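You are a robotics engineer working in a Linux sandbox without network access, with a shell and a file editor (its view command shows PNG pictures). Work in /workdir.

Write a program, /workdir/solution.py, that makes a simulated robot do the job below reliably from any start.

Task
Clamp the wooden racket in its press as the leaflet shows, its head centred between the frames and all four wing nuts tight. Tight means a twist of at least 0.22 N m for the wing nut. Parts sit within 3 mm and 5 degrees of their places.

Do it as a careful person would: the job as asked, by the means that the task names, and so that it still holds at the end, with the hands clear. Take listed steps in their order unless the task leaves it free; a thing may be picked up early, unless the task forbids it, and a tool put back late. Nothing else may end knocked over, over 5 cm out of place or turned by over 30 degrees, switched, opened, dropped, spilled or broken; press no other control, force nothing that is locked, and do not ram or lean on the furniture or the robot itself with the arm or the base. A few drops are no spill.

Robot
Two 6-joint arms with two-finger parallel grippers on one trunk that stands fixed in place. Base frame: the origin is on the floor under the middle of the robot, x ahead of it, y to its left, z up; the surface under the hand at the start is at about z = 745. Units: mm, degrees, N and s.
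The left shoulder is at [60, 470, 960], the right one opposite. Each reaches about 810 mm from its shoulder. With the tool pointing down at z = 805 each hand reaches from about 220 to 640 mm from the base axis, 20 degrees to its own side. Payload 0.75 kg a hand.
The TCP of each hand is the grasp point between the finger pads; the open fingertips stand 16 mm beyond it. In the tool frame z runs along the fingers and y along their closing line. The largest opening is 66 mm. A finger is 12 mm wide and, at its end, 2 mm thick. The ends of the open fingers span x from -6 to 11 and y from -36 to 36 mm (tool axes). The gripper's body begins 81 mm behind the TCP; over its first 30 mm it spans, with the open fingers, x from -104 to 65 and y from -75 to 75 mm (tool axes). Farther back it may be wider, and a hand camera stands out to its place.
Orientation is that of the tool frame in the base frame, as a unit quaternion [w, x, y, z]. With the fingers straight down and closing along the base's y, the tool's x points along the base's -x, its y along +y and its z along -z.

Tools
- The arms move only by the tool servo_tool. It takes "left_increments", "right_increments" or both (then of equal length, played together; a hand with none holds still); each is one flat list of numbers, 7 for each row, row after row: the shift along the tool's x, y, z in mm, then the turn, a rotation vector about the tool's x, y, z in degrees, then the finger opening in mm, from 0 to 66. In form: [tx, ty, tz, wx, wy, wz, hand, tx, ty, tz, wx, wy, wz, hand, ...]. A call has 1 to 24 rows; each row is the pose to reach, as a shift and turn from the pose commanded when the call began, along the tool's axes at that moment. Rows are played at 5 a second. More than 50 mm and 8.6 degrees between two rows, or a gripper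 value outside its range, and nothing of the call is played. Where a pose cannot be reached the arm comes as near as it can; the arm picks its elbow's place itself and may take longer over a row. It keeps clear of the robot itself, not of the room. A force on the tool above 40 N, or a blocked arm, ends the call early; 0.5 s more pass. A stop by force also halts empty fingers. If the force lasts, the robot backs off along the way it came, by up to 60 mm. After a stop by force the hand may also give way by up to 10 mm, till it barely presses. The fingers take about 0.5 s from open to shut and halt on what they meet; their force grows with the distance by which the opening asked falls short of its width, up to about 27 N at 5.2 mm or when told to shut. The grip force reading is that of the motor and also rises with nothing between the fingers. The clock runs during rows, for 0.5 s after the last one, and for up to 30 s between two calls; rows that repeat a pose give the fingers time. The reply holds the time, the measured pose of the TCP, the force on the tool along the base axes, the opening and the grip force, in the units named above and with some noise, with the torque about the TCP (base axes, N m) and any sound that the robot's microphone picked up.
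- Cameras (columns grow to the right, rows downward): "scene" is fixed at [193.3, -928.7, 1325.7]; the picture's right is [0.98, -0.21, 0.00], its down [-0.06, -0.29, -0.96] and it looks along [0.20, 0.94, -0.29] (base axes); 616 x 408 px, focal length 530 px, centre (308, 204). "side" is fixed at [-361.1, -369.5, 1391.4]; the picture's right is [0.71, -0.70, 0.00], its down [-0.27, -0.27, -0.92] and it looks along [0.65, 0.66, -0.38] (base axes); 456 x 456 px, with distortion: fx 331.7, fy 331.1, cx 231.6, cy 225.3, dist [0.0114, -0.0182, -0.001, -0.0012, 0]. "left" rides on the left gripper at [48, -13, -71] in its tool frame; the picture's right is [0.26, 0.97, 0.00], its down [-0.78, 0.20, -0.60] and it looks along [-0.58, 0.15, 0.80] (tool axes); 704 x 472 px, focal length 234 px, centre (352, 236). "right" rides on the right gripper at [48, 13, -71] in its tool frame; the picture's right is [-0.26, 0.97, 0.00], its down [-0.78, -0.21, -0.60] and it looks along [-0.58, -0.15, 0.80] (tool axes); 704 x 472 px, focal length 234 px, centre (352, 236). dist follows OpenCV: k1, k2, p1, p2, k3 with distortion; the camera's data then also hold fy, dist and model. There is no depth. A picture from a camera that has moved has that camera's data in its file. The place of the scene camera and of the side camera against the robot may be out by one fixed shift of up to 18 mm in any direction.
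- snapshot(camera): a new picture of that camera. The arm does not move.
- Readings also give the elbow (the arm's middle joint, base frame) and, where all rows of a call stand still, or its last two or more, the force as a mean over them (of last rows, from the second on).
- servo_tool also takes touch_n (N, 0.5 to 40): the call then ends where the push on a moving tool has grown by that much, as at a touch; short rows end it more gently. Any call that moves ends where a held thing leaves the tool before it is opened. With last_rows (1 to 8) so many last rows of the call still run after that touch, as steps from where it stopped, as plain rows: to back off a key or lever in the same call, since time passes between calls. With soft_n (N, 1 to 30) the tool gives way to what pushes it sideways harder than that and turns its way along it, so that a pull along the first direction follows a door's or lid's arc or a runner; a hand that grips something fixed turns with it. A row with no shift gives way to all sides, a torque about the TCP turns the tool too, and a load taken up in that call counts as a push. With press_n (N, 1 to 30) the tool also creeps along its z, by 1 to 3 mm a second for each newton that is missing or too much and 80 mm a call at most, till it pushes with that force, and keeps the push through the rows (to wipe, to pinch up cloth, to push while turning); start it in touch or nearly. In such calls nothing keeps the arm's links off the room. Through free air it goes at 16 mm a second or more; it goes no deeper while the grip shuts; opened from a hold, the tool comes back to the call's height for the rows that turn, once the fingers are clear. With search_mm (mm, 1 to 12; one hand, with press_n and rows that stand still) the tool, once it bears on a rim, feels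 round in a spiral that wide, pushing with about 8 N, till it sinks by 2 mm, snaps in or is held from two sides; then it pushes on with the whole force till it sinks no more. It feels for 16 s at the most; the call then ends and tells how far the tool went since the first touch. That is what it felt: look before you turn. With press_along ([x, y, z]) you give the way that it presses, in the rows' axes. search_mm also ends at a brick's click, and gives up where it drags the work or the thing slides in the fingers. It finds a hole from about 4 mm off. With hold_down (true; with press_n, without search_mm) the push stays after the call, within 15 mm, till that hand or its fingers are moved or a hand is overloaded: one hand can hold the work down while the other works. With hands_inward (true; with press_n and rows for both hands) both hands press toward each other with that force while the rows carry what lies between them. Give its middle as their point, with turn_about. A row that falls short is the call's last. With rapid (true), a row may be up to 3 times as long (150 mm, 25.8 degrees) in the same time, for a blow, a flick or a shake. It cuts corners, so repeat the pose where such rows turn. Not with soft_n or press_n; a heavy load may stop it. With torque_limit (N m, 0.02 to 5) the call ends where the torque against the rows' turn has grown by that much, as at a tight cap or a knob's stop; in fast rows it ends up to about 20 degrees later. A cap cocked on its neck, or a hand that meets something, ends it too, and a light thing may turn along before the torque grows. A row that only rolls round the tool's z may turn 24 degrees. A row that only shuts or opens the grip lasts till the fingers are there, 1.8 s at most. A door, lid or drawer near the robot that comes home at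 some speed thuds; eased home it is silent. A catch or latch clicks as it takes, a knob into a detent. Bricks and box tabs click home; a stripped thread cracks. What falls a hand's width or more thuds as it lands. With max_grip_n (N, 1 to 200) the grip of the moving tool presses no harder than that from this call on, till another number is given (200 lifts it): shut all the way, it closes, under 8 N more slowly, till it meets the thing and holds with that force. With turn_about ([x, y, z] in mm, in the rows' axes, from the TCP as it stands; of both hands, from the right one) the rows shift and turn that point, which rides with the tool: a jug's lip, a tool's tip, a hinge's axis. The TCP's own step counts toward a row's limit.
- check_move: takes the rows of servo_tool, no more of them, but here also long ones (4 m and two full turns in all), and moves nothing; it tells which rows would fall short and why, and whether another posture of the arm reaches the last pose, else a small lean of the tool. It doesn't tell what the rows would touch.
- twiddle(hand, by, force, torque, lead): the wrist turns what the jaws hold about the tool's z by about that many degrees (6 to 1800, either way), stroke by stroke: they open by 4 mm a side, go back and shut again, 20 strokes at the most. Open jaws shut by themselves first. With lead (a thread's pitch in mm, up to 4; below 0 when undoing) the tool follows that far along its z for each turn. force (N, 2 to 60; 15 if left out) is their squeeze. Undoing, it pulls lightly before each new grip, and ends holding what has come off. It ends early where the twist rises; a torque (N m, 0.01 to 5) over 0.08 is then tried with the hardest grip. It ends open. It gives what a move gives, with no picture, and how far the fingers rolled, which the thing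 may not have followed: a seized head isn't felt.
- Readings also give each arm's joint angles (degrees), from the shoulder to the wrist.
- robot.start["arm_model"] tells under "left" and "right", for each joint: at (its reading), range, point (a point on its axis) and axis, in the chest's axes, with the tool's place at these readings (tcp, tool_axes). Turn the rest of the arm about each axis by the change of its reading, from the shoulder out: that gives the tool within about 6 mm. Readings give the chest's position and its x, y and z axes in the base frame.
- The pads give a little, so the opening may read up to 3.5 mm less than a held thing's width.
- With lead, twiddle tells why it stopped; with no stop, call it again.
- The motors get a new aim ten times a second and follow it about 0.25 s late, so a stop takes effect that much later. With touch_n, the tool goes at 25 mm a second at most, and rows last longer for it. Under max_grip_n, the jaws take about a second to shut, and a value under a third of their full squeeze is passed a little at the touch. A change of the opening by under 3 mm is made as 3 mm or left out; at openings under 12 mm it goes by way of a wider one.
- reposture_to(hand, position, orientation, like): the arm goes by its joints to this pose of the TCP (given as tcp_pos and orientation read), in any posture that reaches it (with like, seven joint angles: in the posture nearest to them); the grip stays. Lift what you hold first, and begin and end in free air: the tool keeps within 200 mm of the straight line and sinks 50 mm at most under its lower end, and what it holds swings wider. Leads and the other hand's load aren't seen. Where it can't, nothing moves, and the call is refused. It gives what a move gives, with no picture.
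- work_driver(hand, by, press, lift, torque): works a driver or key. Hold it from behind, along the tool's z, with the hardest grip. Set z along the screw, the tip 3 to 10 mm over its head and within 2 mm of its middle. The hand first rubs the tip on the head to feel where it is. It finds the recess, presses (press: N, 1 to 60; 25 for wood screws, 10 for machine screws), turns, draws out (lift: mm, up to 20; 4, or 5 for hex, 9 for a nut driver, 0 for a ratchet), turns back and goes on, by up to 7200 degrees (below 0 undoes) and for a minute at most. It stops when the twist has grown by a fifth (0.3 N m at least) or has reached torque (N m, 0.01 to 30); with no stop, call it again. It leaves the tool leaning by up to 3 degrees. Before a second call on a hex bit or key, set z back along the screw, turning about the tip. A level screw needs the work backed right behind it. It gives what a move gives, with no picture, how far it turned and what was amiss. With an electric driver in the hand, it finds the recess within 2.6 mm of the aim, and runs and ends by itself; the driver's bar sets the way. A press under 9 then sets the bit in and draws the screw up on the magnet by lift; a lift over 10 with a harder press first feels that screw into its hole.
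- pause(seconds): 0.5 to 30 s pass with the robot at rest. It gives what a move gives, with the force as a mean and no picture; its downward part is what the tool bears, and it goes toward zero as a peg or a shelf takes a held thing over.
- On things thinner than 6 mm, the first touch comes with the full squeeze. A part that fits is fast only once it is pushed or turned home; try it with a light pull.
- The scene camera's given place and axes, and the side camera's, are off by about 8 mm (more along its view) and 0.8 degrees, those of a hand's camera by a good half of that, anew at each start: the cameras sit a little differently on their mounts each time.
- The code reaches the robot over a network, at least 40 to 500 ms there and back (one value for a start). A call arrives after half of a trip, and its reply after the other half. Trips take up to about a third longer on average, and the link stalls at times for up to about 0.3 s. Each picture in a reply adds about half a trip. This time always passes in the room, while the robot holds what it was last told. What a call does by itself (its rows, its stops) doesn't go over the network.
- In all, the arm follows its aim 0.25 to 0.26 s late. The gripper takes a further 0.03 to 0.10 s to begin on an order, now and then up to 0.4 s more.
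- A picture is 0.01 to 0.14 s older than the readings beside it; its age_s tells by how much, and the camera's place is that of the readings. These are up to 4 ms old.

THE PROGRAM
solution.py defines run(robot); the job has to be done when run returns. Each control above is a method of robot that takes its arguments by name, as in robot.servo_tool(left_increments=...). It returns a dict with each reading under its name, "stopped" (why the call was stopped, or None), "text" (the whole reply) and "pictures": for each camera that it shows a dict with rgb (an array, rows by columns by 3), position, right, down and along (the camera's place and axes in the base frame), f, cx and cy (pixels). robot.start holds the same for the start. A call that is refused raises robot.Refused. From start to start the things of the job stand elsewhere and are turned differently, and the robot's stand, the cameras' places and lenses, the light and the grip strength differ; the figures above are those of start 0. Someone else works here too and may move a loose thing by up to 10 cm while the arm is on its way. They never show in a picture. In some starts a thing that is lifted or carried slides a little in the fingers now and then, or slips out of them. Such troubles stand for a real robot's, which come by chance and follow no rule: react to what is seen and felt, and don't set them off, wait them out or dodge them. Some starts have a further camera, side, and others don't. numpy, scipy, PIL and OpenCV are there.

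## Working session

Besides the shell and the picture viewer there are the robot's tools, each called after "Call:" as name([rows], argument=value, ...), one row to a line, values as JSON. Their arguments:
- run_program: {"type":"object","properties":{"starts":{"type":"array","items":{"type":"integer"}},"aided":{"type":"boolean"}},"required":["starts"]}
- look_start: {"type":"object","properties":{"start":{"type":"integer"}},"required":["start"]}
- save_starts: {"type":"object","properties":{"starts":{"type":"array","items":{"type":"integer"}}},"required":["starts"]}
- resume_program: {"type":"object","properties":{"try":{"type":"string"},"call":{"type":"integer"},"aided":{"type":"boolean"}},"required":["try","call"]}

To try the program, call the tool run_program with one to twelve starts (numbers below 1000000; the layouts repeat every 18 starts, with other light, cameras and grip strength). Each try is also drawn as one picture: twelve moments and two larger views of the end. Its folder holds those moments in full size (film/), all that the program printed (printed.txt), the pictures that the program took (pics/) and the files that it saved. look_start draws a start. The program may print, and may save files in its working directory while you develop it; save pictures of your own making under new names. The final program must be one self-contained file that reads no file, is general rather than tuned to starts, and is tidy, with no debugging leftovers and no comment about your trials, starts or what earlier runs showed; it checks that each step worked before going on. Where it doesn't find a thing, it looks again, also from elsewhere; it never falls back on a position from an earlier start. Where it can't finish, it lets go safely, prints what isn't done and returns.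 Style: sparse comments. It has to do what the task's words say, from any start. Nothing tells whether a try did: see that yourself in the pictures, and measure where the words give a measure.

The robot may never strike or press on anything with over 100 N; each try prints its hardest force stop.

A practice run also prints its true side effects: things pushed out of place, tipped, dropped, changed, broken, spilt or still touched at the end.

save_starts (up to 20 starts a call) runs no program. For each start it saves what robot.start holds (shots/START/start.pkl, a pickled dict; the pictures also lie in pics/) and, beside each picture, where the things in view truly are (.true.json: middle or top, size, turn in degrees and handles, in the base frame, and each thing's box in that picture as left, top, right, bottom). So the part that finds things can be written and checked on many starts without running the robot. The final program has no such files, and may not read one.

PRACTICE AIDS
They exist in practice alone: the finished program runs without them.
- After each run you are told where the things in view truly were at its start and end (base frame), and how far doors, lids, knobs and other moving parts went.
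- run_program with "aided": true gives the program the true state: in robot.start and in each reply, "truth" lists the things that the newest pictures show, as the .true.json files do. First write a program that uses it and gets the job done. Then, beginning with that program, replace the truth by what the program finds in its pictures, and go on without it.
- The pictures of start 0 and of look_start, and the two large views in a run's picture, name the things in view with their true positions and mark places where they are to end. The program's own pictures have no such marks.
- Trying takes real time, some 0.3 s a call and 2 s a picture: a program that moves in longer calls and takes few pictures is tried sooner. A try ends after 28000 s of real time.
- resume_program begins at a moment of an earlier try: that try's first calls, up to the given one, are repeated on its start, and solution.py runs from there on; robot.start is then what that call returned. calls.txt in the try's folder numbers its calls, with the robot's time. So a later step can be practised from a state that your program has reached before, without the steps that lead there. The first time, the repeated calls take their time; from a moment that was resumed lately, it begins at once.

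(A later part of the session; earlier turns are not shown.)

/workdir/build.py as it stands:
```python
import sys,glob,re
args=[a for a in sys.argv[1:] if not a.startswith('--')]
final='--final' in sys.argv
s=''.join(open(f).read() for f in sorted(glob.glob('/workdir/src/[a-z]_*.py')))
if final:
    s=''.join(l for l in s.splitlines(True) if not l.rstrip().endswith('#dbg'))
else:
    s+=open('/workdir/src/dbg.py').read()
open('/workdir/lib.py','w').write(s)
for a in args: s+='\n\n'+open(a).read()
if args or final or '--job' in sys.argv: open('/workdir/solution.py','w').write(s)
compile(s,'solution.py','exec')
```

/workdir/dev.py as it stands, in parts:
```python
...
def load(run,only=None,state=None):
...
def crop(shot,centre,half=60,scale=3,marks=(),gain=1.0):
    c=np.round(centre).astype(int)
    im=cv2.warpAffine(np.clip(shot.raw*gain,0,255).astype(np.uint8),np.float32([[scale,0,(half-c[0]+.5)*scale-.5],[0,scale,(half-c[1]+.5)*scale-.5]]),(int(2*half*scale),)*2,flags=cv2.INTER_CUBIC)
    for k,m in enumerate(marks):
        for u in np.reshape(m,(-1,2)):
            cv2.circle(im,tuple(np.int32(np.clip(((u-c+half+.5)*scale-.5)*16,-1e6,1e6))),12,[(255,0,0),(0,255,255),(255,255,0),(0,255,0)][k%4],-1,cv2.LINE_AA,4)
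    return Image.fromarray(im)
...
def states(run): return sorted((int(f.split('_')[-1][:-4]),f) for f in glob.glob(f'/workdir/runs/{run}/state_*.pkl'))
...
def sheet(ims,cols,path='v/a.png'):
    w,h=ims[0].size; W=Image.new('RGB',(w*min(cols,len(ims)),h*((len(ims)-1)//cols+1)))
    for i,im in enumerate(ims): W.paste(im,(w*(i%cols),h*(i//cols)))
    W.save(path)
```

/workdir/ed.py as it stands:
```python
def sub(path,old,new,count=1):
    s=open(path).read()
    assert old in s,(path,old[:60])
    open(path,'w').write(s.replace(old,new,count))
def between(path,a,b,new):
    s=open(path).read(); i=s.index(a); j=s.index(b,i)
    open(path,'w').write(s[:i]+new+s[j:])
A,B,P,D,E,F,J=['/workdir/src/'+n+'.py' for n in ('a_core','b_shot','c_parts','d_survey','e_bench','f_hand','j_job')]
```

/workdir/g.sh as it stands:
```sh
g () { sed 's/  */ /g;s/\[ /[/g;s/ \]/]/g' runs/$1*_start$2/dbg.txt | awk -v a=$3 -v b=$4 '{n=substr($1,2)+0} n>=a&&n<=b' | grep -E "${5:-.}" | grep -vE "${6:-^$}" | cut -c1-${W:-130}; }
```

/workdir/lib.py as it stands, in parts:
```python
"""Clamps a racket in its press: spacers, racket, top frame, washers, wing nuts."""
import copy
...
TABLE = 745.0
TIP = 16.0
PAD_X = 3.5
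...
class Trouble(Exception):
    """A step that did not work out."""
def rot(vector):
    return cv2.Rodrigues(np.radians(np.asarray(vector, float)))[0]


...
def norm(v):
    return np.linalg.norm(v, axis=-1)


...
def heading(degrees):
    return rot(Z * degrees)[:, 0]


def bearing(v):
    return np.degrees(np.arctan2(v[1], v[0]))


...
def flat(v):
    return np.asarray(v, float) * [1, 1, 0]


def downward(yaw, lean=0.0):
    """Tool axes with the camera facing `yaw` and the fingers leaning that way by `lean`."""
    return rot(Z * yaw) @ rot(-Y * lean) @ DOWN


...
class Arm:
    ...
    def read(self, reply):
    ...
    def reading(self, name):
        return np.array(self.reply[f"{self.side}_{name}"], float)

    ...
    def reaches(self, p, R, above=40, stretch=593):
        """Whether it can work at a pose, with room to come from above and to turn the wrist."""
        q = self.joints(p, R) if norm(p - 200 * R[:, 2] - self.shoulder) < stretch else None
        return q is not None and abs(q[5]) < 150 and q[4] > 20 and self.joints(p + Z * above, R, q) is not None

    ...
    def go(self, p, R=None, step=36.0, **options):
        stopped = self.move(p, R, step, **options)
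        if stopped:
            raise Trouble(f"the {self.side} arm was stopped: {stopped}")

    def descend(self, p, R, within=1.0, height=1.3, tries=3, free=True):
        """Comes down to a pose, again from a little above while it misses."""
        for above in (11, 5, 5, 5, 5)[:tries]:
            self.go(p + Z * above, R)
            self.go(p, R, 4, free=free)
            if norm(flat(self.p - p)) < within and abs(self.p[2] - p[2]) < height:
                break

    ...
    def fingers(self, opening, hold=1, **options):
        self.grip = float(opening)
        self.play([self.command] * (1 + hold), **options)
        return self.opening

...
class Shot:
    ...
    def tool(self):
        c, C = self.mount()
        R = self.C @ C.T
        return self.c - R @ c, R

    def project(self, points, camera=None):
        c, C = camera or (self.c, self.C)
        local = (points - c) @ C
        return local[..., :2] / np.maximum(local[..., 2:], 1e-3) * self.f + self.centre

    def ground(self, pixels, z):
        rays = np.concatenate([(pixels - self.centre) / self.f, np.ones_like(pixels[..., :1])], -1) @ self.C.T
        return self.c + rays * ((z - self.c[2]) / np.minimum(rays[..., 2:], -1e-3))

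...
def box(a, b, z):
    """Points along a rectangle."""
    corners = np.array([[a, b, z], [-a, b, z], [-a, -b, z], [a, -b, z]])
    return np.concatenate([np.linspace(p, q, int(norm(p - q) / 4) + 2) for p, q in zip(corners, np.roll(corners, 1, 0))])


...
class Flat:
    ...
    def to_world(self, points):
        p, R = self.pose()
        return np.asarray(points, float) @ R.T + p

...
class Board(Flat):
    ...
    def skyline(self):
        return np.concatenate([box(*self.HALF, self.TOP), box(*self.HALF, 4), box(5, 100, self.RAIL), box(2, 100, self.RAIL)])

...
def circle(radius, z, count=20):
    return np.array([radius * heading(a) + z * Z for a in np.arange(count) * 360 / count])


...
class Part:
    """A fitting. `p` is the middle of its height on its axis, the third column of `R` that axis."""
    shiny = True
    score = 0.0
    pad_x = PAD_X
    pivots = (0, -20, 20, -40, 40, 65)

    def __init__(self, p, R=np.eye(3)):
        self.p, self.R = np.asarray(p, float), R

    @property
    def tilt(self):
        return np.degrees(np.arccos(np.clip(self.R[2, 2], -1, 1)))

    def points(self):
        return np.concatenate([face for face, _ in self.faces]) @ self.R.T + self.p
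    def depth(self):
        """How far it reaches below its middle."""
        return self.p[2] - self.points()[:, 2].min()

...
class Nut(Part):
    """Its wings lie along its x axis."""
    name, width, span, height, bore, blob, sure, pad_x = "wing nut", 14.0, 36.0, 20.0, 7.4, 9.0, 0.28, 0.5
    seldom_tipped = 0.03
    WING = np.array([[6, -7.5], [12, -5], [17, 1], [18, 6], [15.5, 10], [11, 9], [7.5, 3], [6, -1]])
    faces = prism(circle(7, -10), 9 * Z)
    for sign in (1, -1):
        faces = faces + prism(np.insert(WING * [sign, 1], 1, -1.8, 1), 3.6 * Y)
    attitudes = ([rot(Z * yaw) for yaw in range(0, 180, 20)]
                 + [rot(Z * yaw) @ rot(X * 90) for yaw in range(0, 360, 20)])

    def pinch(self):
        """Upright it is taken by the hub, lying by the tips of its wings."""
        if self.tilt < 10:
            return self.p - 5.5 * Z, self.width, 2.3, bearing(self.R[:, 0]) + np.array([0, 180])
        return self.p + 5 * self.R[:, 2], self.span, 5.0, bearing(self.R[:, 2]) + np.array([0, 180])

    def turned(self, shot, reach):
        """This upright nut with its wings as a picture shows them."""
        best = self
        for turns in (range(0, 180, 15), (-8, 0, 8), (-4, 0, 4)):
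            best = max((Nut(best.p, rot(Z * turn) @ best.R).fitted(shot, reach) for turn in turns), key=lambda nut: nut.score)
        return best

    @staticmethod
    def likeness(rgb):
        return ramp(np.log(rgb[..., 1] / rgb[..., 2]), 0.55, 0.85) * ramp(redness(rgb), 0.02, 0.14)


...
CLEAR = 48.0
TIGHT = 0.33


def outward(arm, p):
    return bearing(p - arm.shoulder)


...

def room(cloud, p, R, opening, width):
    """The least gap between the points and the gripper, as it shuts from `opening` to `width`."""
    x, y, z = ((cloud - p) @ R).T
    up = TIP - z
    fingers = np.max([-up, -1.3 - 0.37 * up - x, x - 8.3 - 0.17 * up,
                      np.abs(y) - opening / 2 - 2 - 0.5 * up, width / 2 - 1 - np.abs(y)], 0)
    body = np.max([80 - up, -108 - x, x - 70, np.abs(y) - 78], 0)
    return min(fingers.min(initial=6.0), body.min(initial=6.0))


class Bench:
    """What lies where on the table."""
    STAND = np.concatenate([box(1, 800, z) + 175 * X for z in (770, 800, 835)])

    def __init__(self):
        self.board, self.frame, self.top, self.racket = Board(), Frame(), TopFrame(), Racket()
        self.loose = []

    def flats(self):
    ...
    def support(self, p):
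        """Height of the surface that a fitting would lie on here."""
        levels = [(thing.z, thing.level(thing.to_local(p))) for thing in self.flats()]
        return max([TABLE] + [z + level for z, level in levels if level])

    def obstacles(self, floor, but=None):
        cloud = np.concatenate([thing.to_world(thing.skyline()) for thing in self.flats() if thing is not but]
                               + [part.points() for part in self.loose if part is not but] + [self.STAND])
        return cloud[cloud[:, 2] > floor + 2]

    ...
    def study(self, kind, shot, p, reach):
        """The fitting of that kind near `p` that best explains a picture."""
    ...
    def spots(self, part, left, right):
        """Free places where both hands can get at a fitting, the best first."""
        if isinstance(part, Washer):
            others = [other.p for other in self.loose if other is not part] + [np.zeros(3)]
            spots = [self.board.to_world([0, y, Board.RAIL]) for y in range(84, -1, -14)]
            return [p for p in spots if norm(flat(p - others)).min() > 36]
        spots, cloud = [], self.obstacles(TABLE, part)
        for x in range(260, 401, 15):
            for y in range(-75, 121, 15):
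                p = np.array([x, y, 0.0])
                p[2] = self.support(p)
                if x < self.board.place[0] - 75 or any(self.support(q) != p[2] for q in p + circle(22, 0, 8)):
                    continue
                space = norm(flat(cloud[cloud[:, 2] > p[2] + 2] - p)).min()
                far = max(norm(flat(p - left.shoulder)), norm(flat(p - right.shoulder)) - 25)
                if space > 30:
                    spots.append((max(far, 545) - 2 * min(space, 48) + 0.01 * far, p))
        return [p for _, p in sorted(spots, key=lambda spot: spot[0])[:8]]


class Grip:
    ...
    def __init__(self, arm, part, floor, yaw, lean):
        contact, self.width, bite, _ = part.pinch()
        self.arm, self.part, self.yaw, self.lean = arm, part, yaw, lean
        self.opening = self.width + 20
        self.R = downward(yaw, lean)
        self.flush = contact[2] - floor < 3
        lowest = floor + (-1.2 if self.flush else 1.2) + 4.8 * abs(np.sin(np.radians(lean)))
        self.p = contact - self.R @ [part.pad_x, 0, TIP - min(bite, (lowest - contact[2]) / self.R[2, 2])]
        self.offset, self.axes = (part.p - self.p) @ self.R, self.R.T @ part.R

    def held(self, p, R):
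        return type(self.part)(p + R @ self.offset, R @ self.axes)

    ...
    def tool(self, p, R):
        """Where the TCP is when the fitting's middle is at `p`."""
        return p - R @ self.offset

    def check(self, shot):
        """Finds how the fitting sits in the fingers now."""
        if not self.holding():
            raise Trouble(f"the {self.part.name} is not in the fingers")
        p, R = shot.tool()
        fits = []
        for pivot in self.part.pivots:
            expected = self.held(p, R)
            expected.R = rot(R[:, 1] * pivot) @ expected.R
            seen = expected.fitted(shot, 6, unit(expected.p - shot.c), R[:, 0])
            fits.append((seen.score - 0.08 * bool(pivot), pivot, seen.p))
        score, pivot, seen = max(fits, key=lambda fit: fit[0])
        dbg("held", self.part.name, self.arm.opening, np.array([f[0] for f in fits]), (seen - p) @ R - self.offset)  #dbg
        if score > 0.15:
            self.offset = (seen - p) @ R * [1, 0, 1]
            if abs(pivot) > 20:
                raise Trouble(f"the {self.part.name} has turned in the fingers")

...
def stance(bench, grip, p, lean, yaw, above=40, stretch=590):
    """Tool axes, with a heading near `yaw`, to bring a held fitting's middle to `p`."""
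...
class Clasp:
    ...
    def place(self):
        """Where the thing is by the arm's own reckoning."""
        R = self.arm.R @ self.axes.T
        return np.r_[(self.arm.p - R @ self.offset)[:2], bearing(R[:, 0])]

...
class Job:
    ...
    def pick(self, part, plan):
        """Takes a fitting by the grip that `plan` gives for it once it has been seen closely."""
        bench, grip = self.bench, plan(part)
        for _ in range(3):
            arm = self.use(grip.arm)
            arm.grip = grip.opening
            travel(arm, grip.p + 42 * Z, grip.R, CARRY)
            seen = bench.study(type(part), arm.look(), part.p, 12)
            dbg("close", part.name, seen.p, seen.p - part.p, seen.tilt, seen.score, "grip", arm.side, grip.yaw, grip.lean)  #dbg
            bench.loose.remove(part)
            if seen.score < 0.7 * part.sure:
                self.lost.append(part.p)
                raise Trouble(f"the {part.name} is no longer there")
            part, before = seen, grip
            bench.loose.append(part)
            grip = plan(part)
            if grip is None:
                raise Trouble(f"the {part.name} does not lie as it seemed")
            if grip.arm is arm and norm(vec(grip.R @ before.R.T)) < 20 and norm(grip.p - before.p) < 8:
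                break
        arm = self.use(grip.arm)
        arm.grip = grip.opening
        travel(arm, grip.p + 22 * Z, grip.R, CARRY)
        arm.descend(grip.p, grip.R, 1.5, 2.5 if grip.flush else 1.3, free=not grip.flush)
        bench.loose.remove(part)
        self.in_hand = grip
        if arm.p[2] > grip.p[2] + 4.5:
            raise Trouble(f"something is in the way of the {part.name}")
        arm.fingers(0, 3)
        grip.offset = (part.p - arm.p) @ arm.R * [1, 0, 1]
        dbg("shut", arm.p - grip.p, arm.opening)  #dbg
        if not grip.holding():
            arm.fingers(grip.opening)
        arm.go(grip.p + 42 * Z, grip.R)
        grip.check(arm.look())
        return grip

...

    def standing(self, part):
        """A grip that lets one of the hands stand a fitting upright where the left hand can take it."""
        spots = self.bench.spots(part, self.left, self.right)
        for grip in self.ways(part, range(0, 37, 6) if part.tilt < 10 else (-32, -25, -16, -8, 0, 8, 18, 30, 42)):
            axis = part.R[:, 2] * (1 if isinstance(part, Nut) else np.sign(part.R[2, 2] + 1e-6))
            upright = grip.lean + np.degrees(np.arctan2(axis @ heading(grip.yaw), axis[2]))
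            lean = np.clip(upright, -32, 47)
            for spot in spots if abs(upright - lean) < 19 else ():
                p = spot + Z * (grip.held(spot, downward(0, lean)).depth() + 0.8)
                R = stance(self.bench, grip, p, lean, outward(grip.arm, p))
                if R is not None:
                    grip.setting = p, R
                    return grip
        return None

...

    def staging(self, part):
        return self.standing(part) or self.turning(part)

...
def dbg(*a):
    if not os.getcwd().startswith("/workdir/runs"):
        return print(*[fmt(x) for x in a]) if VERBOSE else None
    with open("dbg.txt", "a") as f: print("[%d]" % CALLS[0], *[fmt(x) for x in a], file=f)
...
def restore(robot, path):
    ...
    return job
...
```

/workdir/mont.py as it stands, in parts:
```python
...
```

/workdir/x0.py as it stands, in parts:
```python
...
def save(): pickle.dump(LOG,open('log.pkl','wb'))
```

```bash
cd /workdir && . ./g.sh; for s in 5 17 6 11; do echo == $s; W=100 g 033 $s 40 400 'close|shut|restage|staged|TROUBLE' | sed 's/wing nut/nut/;s/\.\([0-9]\)[0-9]/.\1/g' | head -34; done; python3 - <<'E'
import pickle,numpy as np
np.set_printoptions(precision=1,suppress=True,linewidth=200)
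L=pickle.load(open('/workdir/runs/033_start2/log.pkl','rb'))
for e in L:
    if e['kind']=='call' and 132<=e['n']<=152: print(e['n'],e['p'],e['reply']['right_force'],e['reply']['right_opening'])
E
```

```text
== 5
[55] close nut [396.2 17.1 761.] [-0.7 0.3 0.] 90.0 0.7 grip left 314.0 0
[59] shut [-0.2 0.3 -0.4] 34.6
[61] restage nut [365. 0. 761.8] [0. 0. 3.]
[69] staged [1.1 -1.3 -0.8] 90.0 0.7
[75] close nut [365.7 -1.7 761.] [-0.3 -0.3 0.] 90.0 0.4 grip right 178.0 -25
[79] shut [1.4 3.4 4.5] 9.2
[82] TROUBLE test_nuts the nut is not in the fingers
[97] close nut [364.3 -7.0 761.] [0.0 0.1 0.] 90.0 0.6 grip right 42.0 0
[101] shut [-1.0 0.0 -0.9] 34.0
[102] TROUBLE test_nuts the right arm was stopped: stopped in row 5 (right hand): the held thing lef
[118] close nut [388.0 13.9 764.] [-3.0 1.6 3.] 0.0 0.4 grip left 30.0 0
[122] close nut [389.1 15.4 761.] [1.1 1.5 -3.] 90.0 0.5 grip left 300.0 0
[126] close nut [387.7 14.0 764.] [-1.3 -1.4 3.] 0.0 0.4 grip left 22.0 0
[134] shut [-0.2 0.0 -0.5] 12.2
[136] restage nut [365. 15. 764.8] [0. 0. -56.1]
[142] staged [18.9 2.1 -0.8] 0.0 0.4
[147] close nut [389.8 -42.7 761.] [0.2 -0.2 0.] 90.0 0.7 grip right 30.0 0
[151] shut [-0.0 0.1 0.5] 34.0
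[153] restage nut [260. -75. 761.8] [0. 0. 60.4]
[154] TROUBLE test_nuts the right arm was stopped: stopped in row 4 (right hand): the held thing lef
[169] close nut [327.8 -4.4 761.] [-0.1 0.0 0.] 90.0 0.6 grip left 86.0 -25
[173] shut [0.2 -0.6 0.3] 33.5
[174] TROUBLE test_nuts the left arm was stopped: stopped in row 4 (left hand): the held thing left 
[200] close washer [299.2 -141.2 760.4] [-1.2 -0.9 0.] 28.0 0.7 grip right 176.0 0
[205] close washer [299.9 -142.3 760.4] [0.6 -1.0 0.] 28.0 0.7 grip right 356.0 0
[205] TROUBLE drop_washer the washer does not lie as it seemed
[220] close washer [299.4 -141.4 760.4] [-1.0 -0.8 0.] 28.0 0.7 grip right 176.0 0
[225] close washer [299.7 -142.2 760.4] [0.3 -0.8 0.] 28.0 0.7 grip right 356.0 0
[225] TROUBLE drop_washer the washer does not lie as it seemed
[240] close washer [299.3 -141.2 760.4] [-1.1 -0.8 0.] 28.0 0.7 grip right -176.0 0
[245] close washer [301.5 -142.9 755.5] [2.1 -1.6 -4.9] 0.0 0.7 grip right 4.0 0
[250] close washer [299.2 -141.3 760.4] [-2.2 1.5 4.9] 28.0 0.7 grip right 180.0 0
[257] shut [-0.1 -0.6 -0.9] 20.8
[278] close washer [303.9 27.1 755.5] [0.1 -1.7 0.] 0.0 0.7 grip right 0.0 0
== 17
[54] close nut [433.7 -76.1 761.] [-0.9 -1.7 0.] 90.0 0.4 grip right -86.0 -25
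[58] shut [1.7 -1.6 -0.5] 33.6
[59] TROUBLE test_nuts the right arm was stopped: stopped in row 3 (right hand): the held thing left
[75] close nut [434.1 -55.1 761.] [-1.3 1.1 0.] 90.0 0.5 grip right -6.0 0
[79] shut [0.8 1. -0.3] 34.6
[81] restage nut [320. 15. 752.8] [0. 0. -46.5]
[89] staged [-0.5 0.1 -0.8] 90.0 0.5
[94] close nut [321. 14.0 752.] [1.5 -1.1 0.] 90.0 0.5 grip right 130.0 10
[98] shut [0.4 -0.0 -0.1] 34.6
[100] restage nut [320. 75. 752.8] [10.1 -6.3 115.6]
[108] staged [-0.1 -1.5 -0.8] 90.0 0.6
[113] close nut [319.0 75.3 752.] [-0.8 1.9 0.] 90.0 0.6 grip left -62.0 -25
[117] shut [-0.1 1.2 -0.] 34.6
[119] restage nut [320. 45. 757.4] [-65.6 -9.4 -151.]
[129] staged [-8.7 -3.4 -2.4] 0.0 0.3
[135] close nut [435.6 -131.7 761.] [0.1 -0.4 0.] 90.0 0.6 grip right 14.0 0
[143] shut [-0.4 0.0 -0.2] 33.9
[145] restage nut [320. -60. 761.8] [0. 0. 59.4]
[153] staged [-0.2 -0.5 -0.8] 90.0 0.6
[158] close nut [319.4 -59.6 761.] [-0.3 0.9 0.] 90.0 0.5 grip left 62.0 -25
[162] shut [-0.4 0.0 -1.3] 34.2
[164] restage nut [320. 90. 757.4] [-34.9 -37.7 -80.4]
[173] staged [-0.5 6.2 -2.4] 0.0 0.6
[188] close washer [387.2 -224.7 763.5] [0.1 0.7 0.] 0.0 0.8 grip right 90.0 0
[192] shut [-0.6 -0.7 -1.0] 20.8
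[214] close washer [335.7 -80.9 755.5] [0.1 -0.8 0.] 0.0 0.8 grip right 60.0 0
[218] shut [1.8 -0.2 1.6] 20.8
[220] restage washer [386.8 -210.7 764.3] [0. 0. 70.2]
[228] staged [-1.1 -0.3 -0.8] 0.0 0.7
[230] close washer [385.4 -210.7 763.5] [-0.3 0.3 0.] 0.0 0.7 grip right 90.0 0
[234] shut [-0.7 -0.0 -0.5] 20.8
== 6
[51] close nut [323.2 -16.0 764.] [-10.6 9.1 3.] 0.0 0.0 grip left 86.0 -25
[51] TROUBLE test_nuts the nut is no longer there
[66] close nut [321.0 2.2 761.] [0.6 0.0 0.] 90.0 0.6 grip right 110.0 10
[70] shut [1.0 0.8 0.9] 33.7
[72] restage nut [305. -15. 761.8] [5.2 -9.0 60.2]
[80] staged [-0.1 0.0 -0.8] 90.0 0.7
[85] close nut [303.6 -13.6 761.] [-1.1 1.3 0.] 90.0 0.6 grip left 54.0 -25
[89] shut [0.4 -0.7 -0.3] 33.9
[91] restage nut [305. -15. 766.4] [-55.9 -21.3 -128.5]
[100] staged [3.6 3.1 -2.4] 0.0 0.7
[106] close nut [338.1 -82.4 761.] [-1.0 -0.2 0.] 90.0 0.5 grip right 6.0 -25
[110] shut [0.4 0.7 0.1] 34.0
[112] restage nut [395. 15. 757.4] [34.4 -38.0 79.2]
[121] staged [0.2 -2.6 -2.4] 0.0 0.7
[134] close washer [263.4 -85.9 763.5] [0.0 0.1 0.] 0.0 0.8 grip right 90.0 0
[138] shut [-0.3 -0.2 0.6] 20.9
[162] close washer [214.5 60.7 755.5] [-0.0 0.2 0.] 0.0 0.7 grip left 195.0 12
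[166] shut [-0.5 -1.0 2.0] 20.7
[168] restage washer [263.3 -71.2 764.3] [-8.8 -9.7 -84.0]
[176] staged [0.3 -0.2 -0.8] 0.0 0.8
[181] close washer [263.5 -71.8 763.5] [-0.2 -0.3 0.] 0.0 0.8 grip right 90.0 0
[185] shut [0.4 0.0 -0.8] 20.9
[187] TROUBLE drop_washer Traceback (most recent call last):
[206] close washer [264.2 -71.8 763.5] [0.0 0.5 0.] 0.0 0.8 grip right 90.0 0
[214] shut [-0.3 0.4 -0.1] 20.9
[216] TROUBLE drop_washer Traceback (most recent call last):
[237] close washer [264.7 -72.2 763.5] [-0.0 0.4 0.] 0.0 0.8 grip right 90.0 0
[241] shut [-0.0 0.2 -0.4] 20.9
[243] TROUBLE drop_washer Traceback (most recent call last):
[262] close washer [264.7 -72.3 763.5] [0.2 0.4 0.] 0.0 0.8 grip right 90.0 0
[268] shut [0.3 1.4 -0.8] 20.9
[270] TROUBLE drop_washer Traceback (most recent call last):
[289] close washer [266.5 -72.1 763.5] [0.1 0.4 0.] 0.0 0.8 grip right 90.0 0
[297] shut [0.0 -1.1 0.3] 20.9
== 11
[54] close nut [361.3 -64.8 761.] [1.0 -0.1 0.] 90.0 0.5 grip right -26.0 -25
[58] shut [0.2 0.7 -0.6] 34.7
[60] restage nut [260. 15. 766.4] [39.3 -35.1 90.4]
[69] staged [0.5 -3.4 -2.4] 0.0 0.5
[82] close washer [318.2 -133.2 763.5] [0.3 0.9 0.] 0.0 0.8 grip right 90.0 0
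[86] shut [-0.4 -0.7 -0.8] 20.9
[107] close washer [268.0 -109.6 755.5] [-0.2 1.3 0.] 0.0 0.8 grip right 90.0 0
[111] shut [1.2 0.1 2.4] 20.9
[113] restage washer [318.2 -120.3 764.3] [0. 0. 67.5]
[121] staged [11.9 -2.2 -8.8] 0.0 0.8
[125] close washer [330.9 -122.8 755.5] [0.7 -0.2 0.] 0.0 0.7 grip right 0.0 0
[131] shut [-0.5 1.9 2.3] 20.9
[133] restage washer [318.2 -120.3 764.3] [0. 0. 67.5]
[141] staged [5.6 -0.5 -3.8] 28.0 0.7
[141] TROUBLE drop_washer Traceback (most recent call last):
[155] close washer [324.9 -121.9 760.4] [1.7 0.0 0.] 28.0 0.7 grip right -12.0 0
[162] TROUBLE drop_washer something is in the way of the washer
[176] close washer [326.0 -120.4 760.4] [1.1 0.1 0.] 28.0 0.7 grip right -8.0 0
[183] TROUBLE drop_washer something is in the way of the washer
[197] close washer [326.2 -119.9 760.4] [1.2 0.4 0.] 28.0 0.7 grip right -8.0 0
[204] TROUBLE drop_washer something is in the way of the washer
[218] close washer [326.5 -119.6 760.4] [1.2 -0.0 0.] 28.0 0.7 grip right -4.0 0
[225] TROUBLE drop_washer something is in the way of the washer
132 [309.6 -94.6 811.1] [0.9, 1.1, 1.4] 41.9
134 [310.3 -94.1 791.5] [-0.2, 0.2, 0.8] 41.9
135 [312.  -94.  780.3] [0.2, 1.6, 1.1] 41.9
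136 [311.5 -93.4 772.4] [-1.7, -2.4, 9.9] 41.9
137 [311.  -93.6 774.6] [2.3, 3.8, -2.4] 41.9
138 [310.6 -95.2 772.5] [-3.2, -4.3, 11.6] 41.9
139 [311.4 -93.5 772.9] [0.2, 2.7, -2.7] 41.9
140 [311.6 -93.7 772.5] [-1.9, -3.0, 6.9] 41.9
141 [315.1 -96.3 772.5] [-2.2, -2.8, 7.7] 21.1
142 [312.1 -94.7 810. ] [0.4, 0.4, -3.8] 21.1
144 [311.8 -94.4 837.9] [-0.1, -1.3, -2.4] 21.1
145 [ 362.2 -162.8  839.1] [3.2, 3.7, -2.6] 21.1
146 [ 362.1 -163.1  805.6] [0.5, 0.6, 2.6] 21.1
147 [ 361.7 -163.8  790.2] [-1.5, -0.8, 1.0] 21.1
148 [ 360.6 -164.8  780.3] [-1.7, -1.7, 0.7] 21.1
149 [ 362.9 -162.4  786.9] [2.0, 2.1, -2.1] 21.1
150 [ 362.6 -161.8  780.9] [0.8, 0.7, 1.2] 21.1
151 [ 361.5 -163.5  785. ] [2.9, 3.5, -2.2] 21.1
152 [ 362.5 -163.3  780.4] [-0.5, 1.0, 6.3] 21.1
```

```bash
cd /workdir && python3 - <<'E'
from dev import *
ims=[]
rows=[('033_start2',[54,64,72,77,83,92]),('033_start10',[54,73,101,120,126,135]),('033_start17',[54,113,119,129,158,173]),('033_start5',[55,75,97,147,153,169])]
for r,c in rows:
    job,shots=load(r+'/',only=c)
    txt=open(f'runs/{r}/dbg.txt').read()
    for n in c:
        s=shots[n]; p,R=s.tool()
        m=re.search(r'\[%d\] close wing nut \[(.*?)\]'%n,txt)
        at=np.array(m[1].split(),float) if m else (p+R@[3,0,12] if '[%d] held'%n in txt else s.ground(s.project(p+R@[3,0,12]-40*Z),755))
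        k=norm(at-s.c)
        h=int(30*s.f/k); im=crop(s,s.project(at),h,110/h,gain=1.3).resize((220,220)); ims.append(im)
sheet(ims,6)
E
```

```text
(no output)
```

View /workdir/v/a.png

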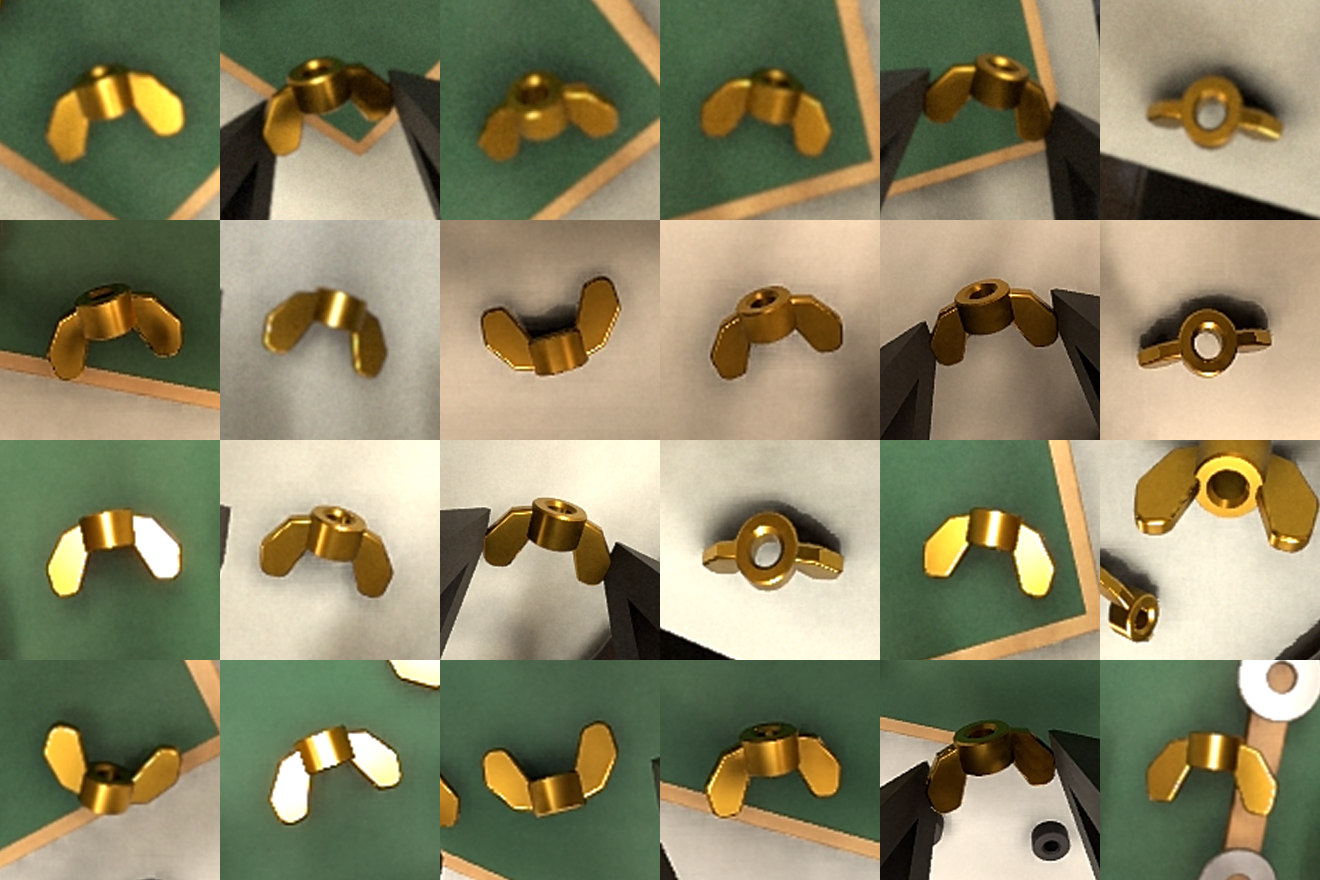

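```bash
cd /workdir
cat > t_nut.py <<'E'
from dev import *
lib.VERBOSE=False
def one(r):
    out=[]
    txt=open(f'runs/{r}/dbg.txt').read()
    M={int(m[1]):np.array(m[2].split(),float) for m in re.finditer(r'\[(\d+)\] close wing nut \[(.*?)\]',txt)}
    for m in re.finditer(r'restage wing nut \[(.*?)\].*\n\[(\d+)\] staged \[(.*?)\]',txt): M[int(m[2])]=np.array(m[1].split(),float)+np.array(m[3].split(),float)
    job,shots=load(r+'/',only=list(M),state=states(r)[0][1])
    for n in sorted(M):
        sc=[]
        for att in ([rot(Z*y) for y in range(0,180,20)],*[[rot(Z*y)@rot(X*t) for y in range(0,360,20)] for t in (90,102,115)]):
            Nut.attitudes=att; sc.append(job.bench.study(Nut,shots[n],M[n],10).score)
        out.append('%d:%s'%(n,'/'.join('%d'%(100*x) for x in sc)))
    return r[4:]+' '+' '.join(out)
from multiprocessing import Pool
for o in Pool(2).map(one,['033_start%d'%s for s in (2,10,17,5,6,11)]): print(o)
E
python3 t_nut.py
```

```text
start2 54:38/71/67/46 72:50/56/63/68 77:31/57/62/68 92:29/31/42/60
start10 54:36/72/68/49 68:37/70/67/49 73:26/60/59/51 101:36/70/74/78 115:35/51/56/62 120:32/64/67/76 135:36/35/47/67
start17 54:28/45/47/38 75:41/57/62/71 89:45/54/62/73 94:32/55/58/67 108:32/61/64/70 113:31/62/63/72 129:37/32/45/58 135:33/68/65/52 153:34/63/60/50 158:24/54/55/43 173:65/59/52/42
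start5 55:32/74/70/63 69:37/74/73/68 75:25/39/40/32 97:34/67/72/75 118:47/48/58/67 122:38/50/59/68 126:49/48/57/65 142:46/47/49/38 147:37/71/68/48 169:23/64/61/49
start6 51:24/20/18/20 66:41/66/63/46 80:39/70/64/46 85:25/66/65/57 100:74/34/35/25 106:28/55/56/45 121:77/59/49/44
start11 54:28/53/54/44 69:60/32/30/28
```

```bash
cd /workdir && python3 - <<'E'
from ed import *
sub(P,'''    attitudes = ([rot(Z * yaw) for yaw in range(0, 180, 20)]
                 + [rot(Z * yaw) @ rot(X * 90) for yaw in range(0, 360, 20)])''','''    attitudes = [rot(Z * yaw) @ rot(X * tilt) for tilt, last in ((0, 180), (90, 360), (115, 360)) for yaw in range(0, last, 20)]''')
sub(P,'return self.p + 5 * self.R[:, 2], self.span, 5.0,','return self.p + 5.5 * self.R[:, 2], self.span, 7.0,')
sub(P,'"""Its wings lie along its x axis."""','"""Its wings lie along its x axis. It stands, lies level on its hub, or lies tipped onto its wings."""')
between(F,'        self.flush = contact[2]','        self.offset, self.axes = (part.p','''        self.flush = contact[2] - floor < bite + 1 and not isinstance(part, Spacer) and (part.tilt > 60 or part.height < 5)
        if self.flush:
            self.p = flat(contact) + Z * floor - self.R @ [PAD_X + 4.8 * np.clip(lean / 20, -1, 1), 0, TIP]
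        else:
            lowest = floor + 1.2 + 4.8 * abs(np.sin(np.radians(lean)))
            self.p = contact - self.R @ [part.pad_x, 0, TIP - min(bite, (lowest - contact[2]) / self.R[2, 2])]
''')
sub(F,'''        self.flush = contact[2] - floor < bite + 1 and not isinstance(part, Spacer) and (part.tilt > 60 or part.height < 5)
''','''        self.flush = contact[2] - floor < 3 or isinstance(part, Nut) and part.tilt > 10
''')
sub(F,'''    def check(self, shot):
        """Finds how''','''    def come_down(self):
        """Where the fingertips have to reach the floor, they touch it and ease off again."""
        arm = self.arm
        if self.flush:
            arm.descend(self.p + 5 * Z, self.R, 1.0, 2.5)
            arm.go(self.p - 1.5 * Z, self.R, 3, free=False)
            touch = arm.p  #dbg
            if arm.p[2] < self.p[2] + 4:
                arm.go(arm.p + 0.6 * Z, arm.R, free=False)
            dbg("flush", touch - self.p, arm.p - touch, arm.reading("force"))  #dbg
        else:
            arm.descend(self.p, self.R, 1.5, 1.3)
        if arm.p[2] > self.p[2] + 4.5:
            raise Trouble(f"something is in the way of the {self.part.name}")

    def check(self, shot):
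        """Finds how''')
sub(J,'''        arm.descend(grip.p, grip.R, 1.5, 2.5 if grip.flush else 1.3, free=not grip.flush)
        bench.loose.remove(part)
        self.in_hand = grip
        if arm.p[2] > grip.p[2] + 4.5:
            raise Trouble(f"something is in the way of the {part.name}")
''','''        bench.loose.remove(part)
        self.in_hand = grip
        grip.come_down()
''')
sub(E,'''    body = np.max([80 - up, -108 - x, x - 70, np.abs(y) - 78], 0)
    return min(fingers.min(initial=6.0), body.min(initial=6.0))''','''    body = np.max([88 - up, -108 - x, x - 70, np.abs(y) - 78], 0)
    camera = np.max([72 - up, 25 - x, x - 70, np.abs(y) - 40], 0)
    table = p[2] + min(R[2] @ [-104, 0, -81], R[2] @ [65, 0, -58]) - TABLE - 10
    return min(np.min([fingers, body, camera], initial=6.0), 6.0 if table > 0 else -6.0)''')
sub(B,'''        return np.concatenate([box(*self.HALF, self.TOP), box(*self.HALF, 4), box(5, 100, self.RAIL), box(2, 100, self.RAIL)])''',
'''        return np.concatenate([box(x, self.HALF[1], self.TOP) for x in (95, 70, 45, 20)]
                              + [box(*self.HALF, 4), box(5, 100, self.RAIL), box(2, 100, self.RAIL)])''')
between(J,'    def standing(self, part):','    def staging(self, part):','''    def standing(self, part, slacks=(8, 19, 30)):
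        """A grip that lets one of the hands stand a fitting where the left hand can take it, as upright as may be."""
        spots = self.bench.spots(part, self.left, self.right)
        axis = part.R[:, 2] * (1 if isinstance(part, Nut) else np.sign(part.R[2, 2] + 1e-6))
        ways = list(self.ways(part, LEANS)) if part.tilt > 10 else self.ways(part, range(0, 37, 6))
        for slack in slacks:
            for grip in ways:
                upright = grip.lean + np.degrees(np.arctan2(axis @ heading(grip.yaw), axis[2]))
                lean = np.clip(upright - np.clip(upright, 8 - slack, slack - 8), -43, 52)
                for spot in spots if abs(upright - lean) <= slack else ():
                    p = spot + Z * (grip.held(spot, downward(0, lean)).depth() + 1.2)
                    R = stance(self.bench, grip, p, lean, outward(grip.arm, p))
                    if R is not None:
                        grip.setting = p, R
                        dbg("standing", grip.arm.side, grip.lean, lean, upright - lean)  #dbg
                        return grip
        return None

    def turning(self, part):
        """A grip that lets a hand lay a lying fitting down elsewhere, turned so that it can then be stood upright."""
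        spots = self.bench.spots(part, self.left, self.right)
        for grip in self.ways(part, (0, 10, -10, 20, -20, 30, 40)) if part.tilt > 60 else ():
            for spot in spots[::2]:
                p = spot + Z * (part.depth() + 1.2)
                for turn in (0, 110, -110, 60, -60):
                    R = stance(self.bench, grip, p, grip.lean, outward(grip.arm, p) + turn)
                    if R is None:
                        continue
                    laid = [type(part)(p, rot(Z * (bearing(R @ grip.axes[:, 2]) + 90 + askew)) @ rot(X * part.lying))
                            for askew in (-10, 10)]
                    if all(self.standing(other, [30]) for other in laid):
                        grip.setting = p, R
                        return grip
        return None

''')
sub(P,'''    pivots = (0, -20, 20, -40, 40, 65)
''','''    pivots = (0, -20, 20, -40, 40, 65)
    lying = 90
''')
sub(P,'    seldom_tipped = 0.03\n','    seldom_tipped, lying = 0.03, 115\n')
sub(D,'TIGHT = 0.33\n','TIGHT = 0.33\nLEANS = (-36, -30, -24, -16, -8, 0, 8, 18, 30, 38, 44)\n')
E
python3 build.py; python3 t_mc.py
```

```text
turned 34 maxtime 50.99317669868469
0 [([447.0, -89.0], [79.0, -37.0], -22), ([444.0, -132.0], [79.0, -79.0], -6)]
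3 [([374.0, -247.0], [46.0, -35.0], -156)]
10 [([456.0, -114.0], [72.0, 44.0], 70)]
1 [([408.0, -238.0], [49.0, -36.0], -152)]
4 [([396.0, -30.0], [81.0, 31.0], 37)]
10 [([458.0, -66.0], [72.0, 91.0], 46), ([459.0, -119.0], [75.0, 38.0], 19)]
11 [([445.0, -75.0], [58.0, 66.0], -137)]
10 [([443.0, -114.0], [59.0, 43.0], 69)]
1 [([406.0, -303.0], [48.0, -101.0], -145)]
0 [([449.0, 32.0], [73.0, 85.0], -40), ([424.0, -5.0], [51.0, 46.0], 140)]
6 [([411.0, -83.0], [35.0, 25.0], -156), ([425.0, -125.0], [46.0, -17.0], -160)]
7 [([412.0, -235.0], [45.0, -34.0], -135)]
3 [([362.0, -136.0], [41.0, 77.0], -139)]
10 [([458.0, -70.0], [71.0, 87.0], 84), ([453.0, -117.0], [68.0, 40.0], 12)]
11 [([426.0, -54.0], [40.0, 87.0], -144)]
10 [([462.0, -125.0], [78.0, 33.0], 21)]
```

```bash
cd /workdir && cat > t_mc2.py <<'E'
from dev import *
lib.dbg=lambda *a:None
ST=[0,1,2,3,5,7,9,10,12,13,16,17]
for k,xy,b_ in ((3,(374,-247),-156),(10,(456,-114),70),(4,(396,-30),37),(11,(445,-75),-137),(10,(462,-125),21)):
    job=restore(None,states('032_start%d'%ST[k])[0][1]); b=job.bench; b.racket.place=b.frame.place+[-150,320,0]
    n=Nut([*xy,761],rot(Z*(b_+90))@rot(X*90)); b.loose=[n]
    print([(g.arm.side[0],round(g.yaw),g.lean) for g in job.ways(n,LEANS)])
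    sp=b.spots(n,job.left,job.right); print([tuple(int(v) for v in s) for s in sp])
    for spot in sp[:4:2]:
        print(spot,[h for h in range(-180,180,15) if job.standing(Nut(spot+Z*6,rot(Z*(h+90))@rot(X*115)),[30])])
E
python3 t_mc2.py
```

```text
[('r', 24, 0), ('r', 24, -8), ('r', 24, 8), ('r', 24, -16), ('r', 24, -24), ('r', 24, -30), ('r', 24, -36)]
[(365, -15, 745), (350, 0, 745), (350, -15, 745), (380, -15, 745), (365, -30, 745), (365, 0, 745), (395, -15, 745), (350, -30, 745)]
[365. -15. 745.] []
[350. -15. 745.] []
[('r', 70, 0), ('r', 70, -8), ('r', 70, 8), ('r', 250, -8), ('r', 70, -16), ('r', 70, 18), ('r', 250, -16), ('r', 250, -24), ('r', 70, 30), ('r', 250, -30), ('r', 70, 38), ('r', 70, 44), ('r', 250, -36)]
[(320, 15, 745), (320, 30, 745), (320, 45, 745), (335, 15, 745), (335, 30, 745), (320, 60, 745), (335, 0, 745), (335, 45, 745)]
[320.  15. 745.] []
[320.  45. 745.] []
[('r', 37, 8), ('r', 37, 18), ('r', 37, 30), ('r', 217, -30)]
[(260, 0, 754), (260, 15, 754), (260, -15, 754), (260, 30, 754), (260, -30, 754), (260, -45, 754), (260, -60, 754), (275, 30, 754)]
[260.   0. 754.] [-75, -60, -45, -30, 15, 30]
[260. -15. 754.] [-75, -60, -45, -30, -15, 15, 30]
[('r', 43, 0), ('r', 43, -8), ('r', 43, 8), ('r', 43, 18)]
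[(320, 30, 745), (320, 45, 745), (320, 15, 745), (335, 15, 745), (335, 30, 745), (320, 60, 745), (335, 45, 745), (320, 75, 745)]
[320.  30. 745.] []
[320.  15. 745.] []
[('r', 21, 0), ('r', 21, -8), ('r', 21, 8), ('r', 21, -16), ('r', 21, 18), ('r', 201, -16), ('r', 201, -24), ('r', 21, 44)]
[(320, 15, 745), (320, 30, 745), (320, 45, 745), (335, 15, 745), (335, 30, 745), (320, 60, 745), (335, 0, 745), (335, 45, 745)]
[320.  15. 745.] []
[320.  45. 745.] []
```

```bash
cd /workdir && cat > t_mc2.py <<'E'
from dev import *
lib.dbg=lambda *a:None
job=restore(None,states('032_start17')[0][1]); b=job.bench; b.racket.place=b.frame.place+[-150,320,0]; b.loose=[]
print(b.board.place)
for spot in ([320,30,745],[335,-80,754],[335,-150,754],[335,-220,754],[430,-150,754],[520,-100,745]):
  for arm in (job.right,job.left):
    o=outward(arm,spot); rows=[]
    for lean,z in ((-36,12),(44,16),(52,27),(-43,28),(40,27)):
        p=np.array(spot)+Z*z
        rows.append('%d:'%lean+''.join(('#' if room(b.obstacles(spot[2]),p,downward(o+h,lean),48,36)>1.5 else 'o') if arm.reaches(p,downward(o+h,lean),40,590) else '.' for h in range(-180,180,15)))
    if any('#' in r or 'o' in r for r in rows): print(spot,arm.side[0],*rows)
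E
python3 t_mc2.py
```

```text
[ 387.43 -141.16    0.54]
[320, 30, 745] r -36:..oooo.............oooo. 44:.......oooo...oooo...... 52:.......ooooo.ooooo...... -43:..oooo.............oooo. 40:.......oooo...####......
[320, 30, 745] l -36:..oooooo.........oooooo. 44:......ooooo...ooooo..... 52:......ooooo...ooooo..... -43:..oooooo.........oooooo. 40:.....ooooo#...oooooo....
[335, -80, 754] r -36:..oooo####.....o#oooooo. 44:....#oooooo...#oooo##... 52:.....ooooo.....oooo#.... -43:..oooo###.......ooooooo. 40:....##o####...#######...
[335, -80, 754] l -36:.oooo...............oooo 44:........ooo...ooo....... 52:........ooo...ooo....... -43:..ooo...............ooo. 40:........###...o##.......
[335, -150, 754] r -36:..###############oooooo. 44:....#ooooo.....oooo##... 52:....#oooo.......ooo##... -43:.################ooooooo 40:....#######...#######...
[335, -150, 754] l -36:.o.....................o 44:..........o#.oo......... 52:..........o...o......... -43:.oo...................#o 40:..........#####.........
[335, -220, 754] r -36:.o##########oooo#ooooooo 44:.....#ooo.......####.... 52:.....ooo.........###.... -43:.o##########oooo#ooooooo 40:....###o##.....######...
[430, -150, 754] r -36:..#######.......##o####. 44:.....oo####...oo####.... 52:.....oo####...oo####.... -43:..#######.......##o####. 40:....#######...#######...
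[520, -100, 745] r -36:..ooo...............ooo. 44:........ooo...oo#....... 52:........oooo.ooo#....... -43:..ooo...............ooo. 40:.......####...####......
```

```bash
cd /workdir && python3 - <<'E'
from PIL import Image
a=Image.open('start0/pics/000_scene.png').convert('RGB'); print(a.size)
import glob
fs=sorted(glob.glob('runs/033_start6/film/*')); print([f.split('/')[-1] for f in fs]); print(Image.open(fs[0]).size)
b=Image.open('shots/0/pics/000_side.png').convert('RGB'); a=Image.open('shots/0/pics/000_scene.png').convert('RGB')
W=Image.new('RGB',(1400,700)); W.paste(a.crop((200,20,420,240)).resize((700,700),Image.LANCZOS),(0,0)); W.paste(b.crop((130,60,350,280)).resize((700,700),Image.LANCZOS),(700,0)); W.save('v/a.png')
E
```

```text
(616, 408)
['00_0s.png', '01_29s.png', '02_60s.png', '03_83s.png', '04_112s.png', '05_145s.png', '06_191s.png', '07_242s.png', '08_306s.png', '09_380s.png', '10_470s.png', '11_582s.png']
(640, 400)
```

View /workdir/v/a.png

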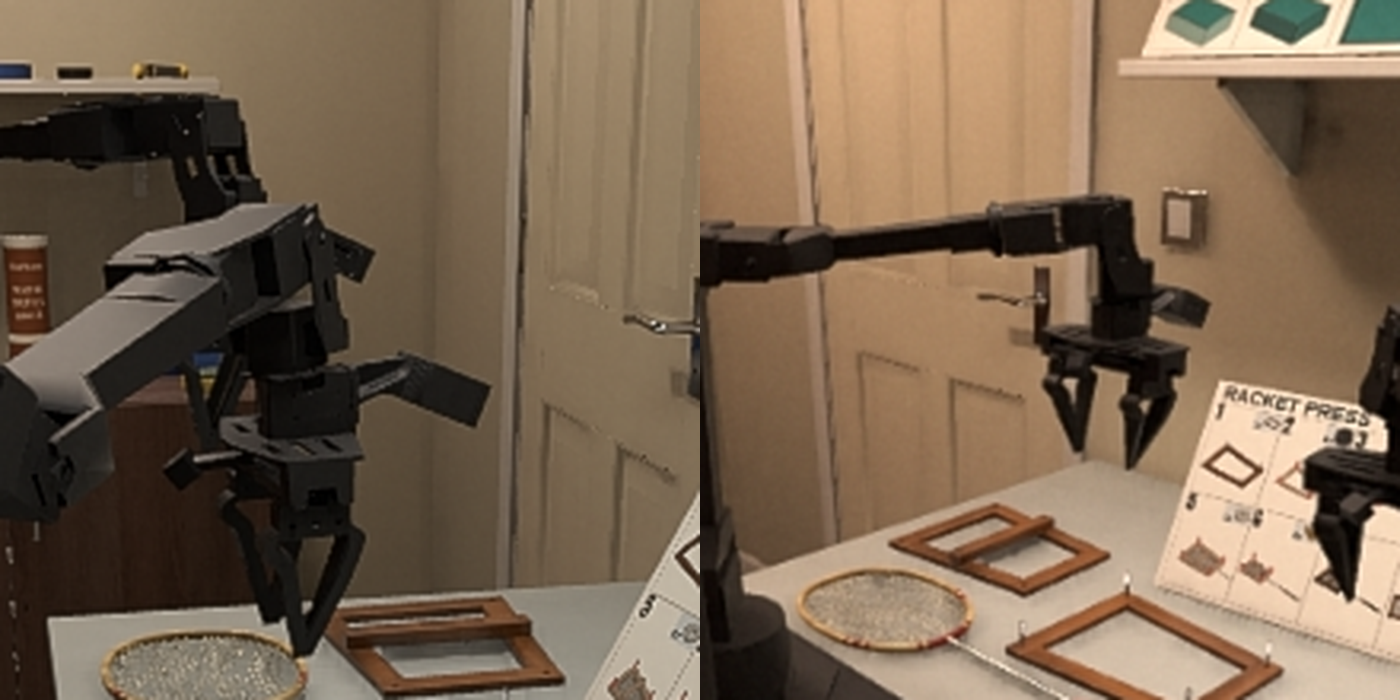

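```bash
cd /workdir && python3 - <<'E'
from ed import *
between(E,'    body = np.max([88 - up','class Bench:','''    blocks = [np.max([start - up, low - x, x - high, np.abs(y) - half], 0) for start, low, high, half in GRIPPER]
    lowest = min(R[2] @ [side, 0, TIP - start] for start, *sides, _ in GRIPPER for side in sides)
    return min(np.min([fingers] + blocks, initial=6.0), p[2] + lowest - TABLE - 3)


''')
sub(E,'''def room(cloud''','''GRIPPER = [(84, -32, 48, 78), (80, 30, 64, 32), (118, -108, -30, 28)]


def room(cloud''')
sub(E,'''"""The least gap between the points and the gripper, as it shuts from `opening` to `width`."""''','''"""The least gap between the gripper and the points or the table, as it shuts from `opening` to `width`."""''')
between(E,'        spots, cloud = [], self.obstacles(TABLE, part)','@@@','') if False else None
s=open(E).read(); i=s.index('        spots, cloud = [], self.obstacles(TABLE, part)')
s=s[:i]+'''        cloud = self.obstacles(TABLE, part)

        def rated(places):
            for p in places:
                p = flat(p) + Z * self.support(p)
                if p[0] > self.board.place[0] - 75 and all(self.support(q) == p[2] for q in p + circle(22, 0, 8)):
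                    space = norm(flat(cloud[cloud[:, 2] > p[2] + 2] - p)).min()
                    far = max(norm(flat(p - left.shoulder)), norm(flat(p - right.shoulder)) - 25)
                    if space > 30:
                        yield max(far, 545) - 2 * min(space, 48) + 0.01 * far, p

        def best(places, count):
            return [p for _, p in sorted(rated(places), key=lambda spot: spot[0])[:count]]
        between = [np.array([x, y, 0.0]) for x in range(260, 401, 15) for y in range(-75, 121, 15)]
        felt = [self.board.to_world([x, y, 0]) for x in (-55, 55) for y in range(-80, 81, 40)]
        return best(between, 8) + best(felt, 5 * (part.tilt > 10))
'''
open(E,'w').write(s)
sub(E,'"""Free places where both hands can get at a fitting, the best first."""','"""Free places for a fitting: first where both hands can get at it, then, if it lies tipped, on the felt."""')
sub(J,'-43, 52)','-46, 54)')
sub(D,'LEANS = (-36, -30, -24, -16, -8, 0, 8, 18, 30, 38, 44)','LEANS = (-42, -36, -30, -24, -16, -8, 0, 8, 18, 30, 38, 46)')
E
sed -i 's/@rot(X\*90))$/@rot(X*rng.choice([90,90,115]))); n.p[2]=754+n.depth()/' t_mc.py; python3 build.py; time python3 t_mc.py
```

```text
turned 38 maxtime 8.164902448654175
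real	1m9.099s
user	2m12.620s
sys	0m0.147s
```

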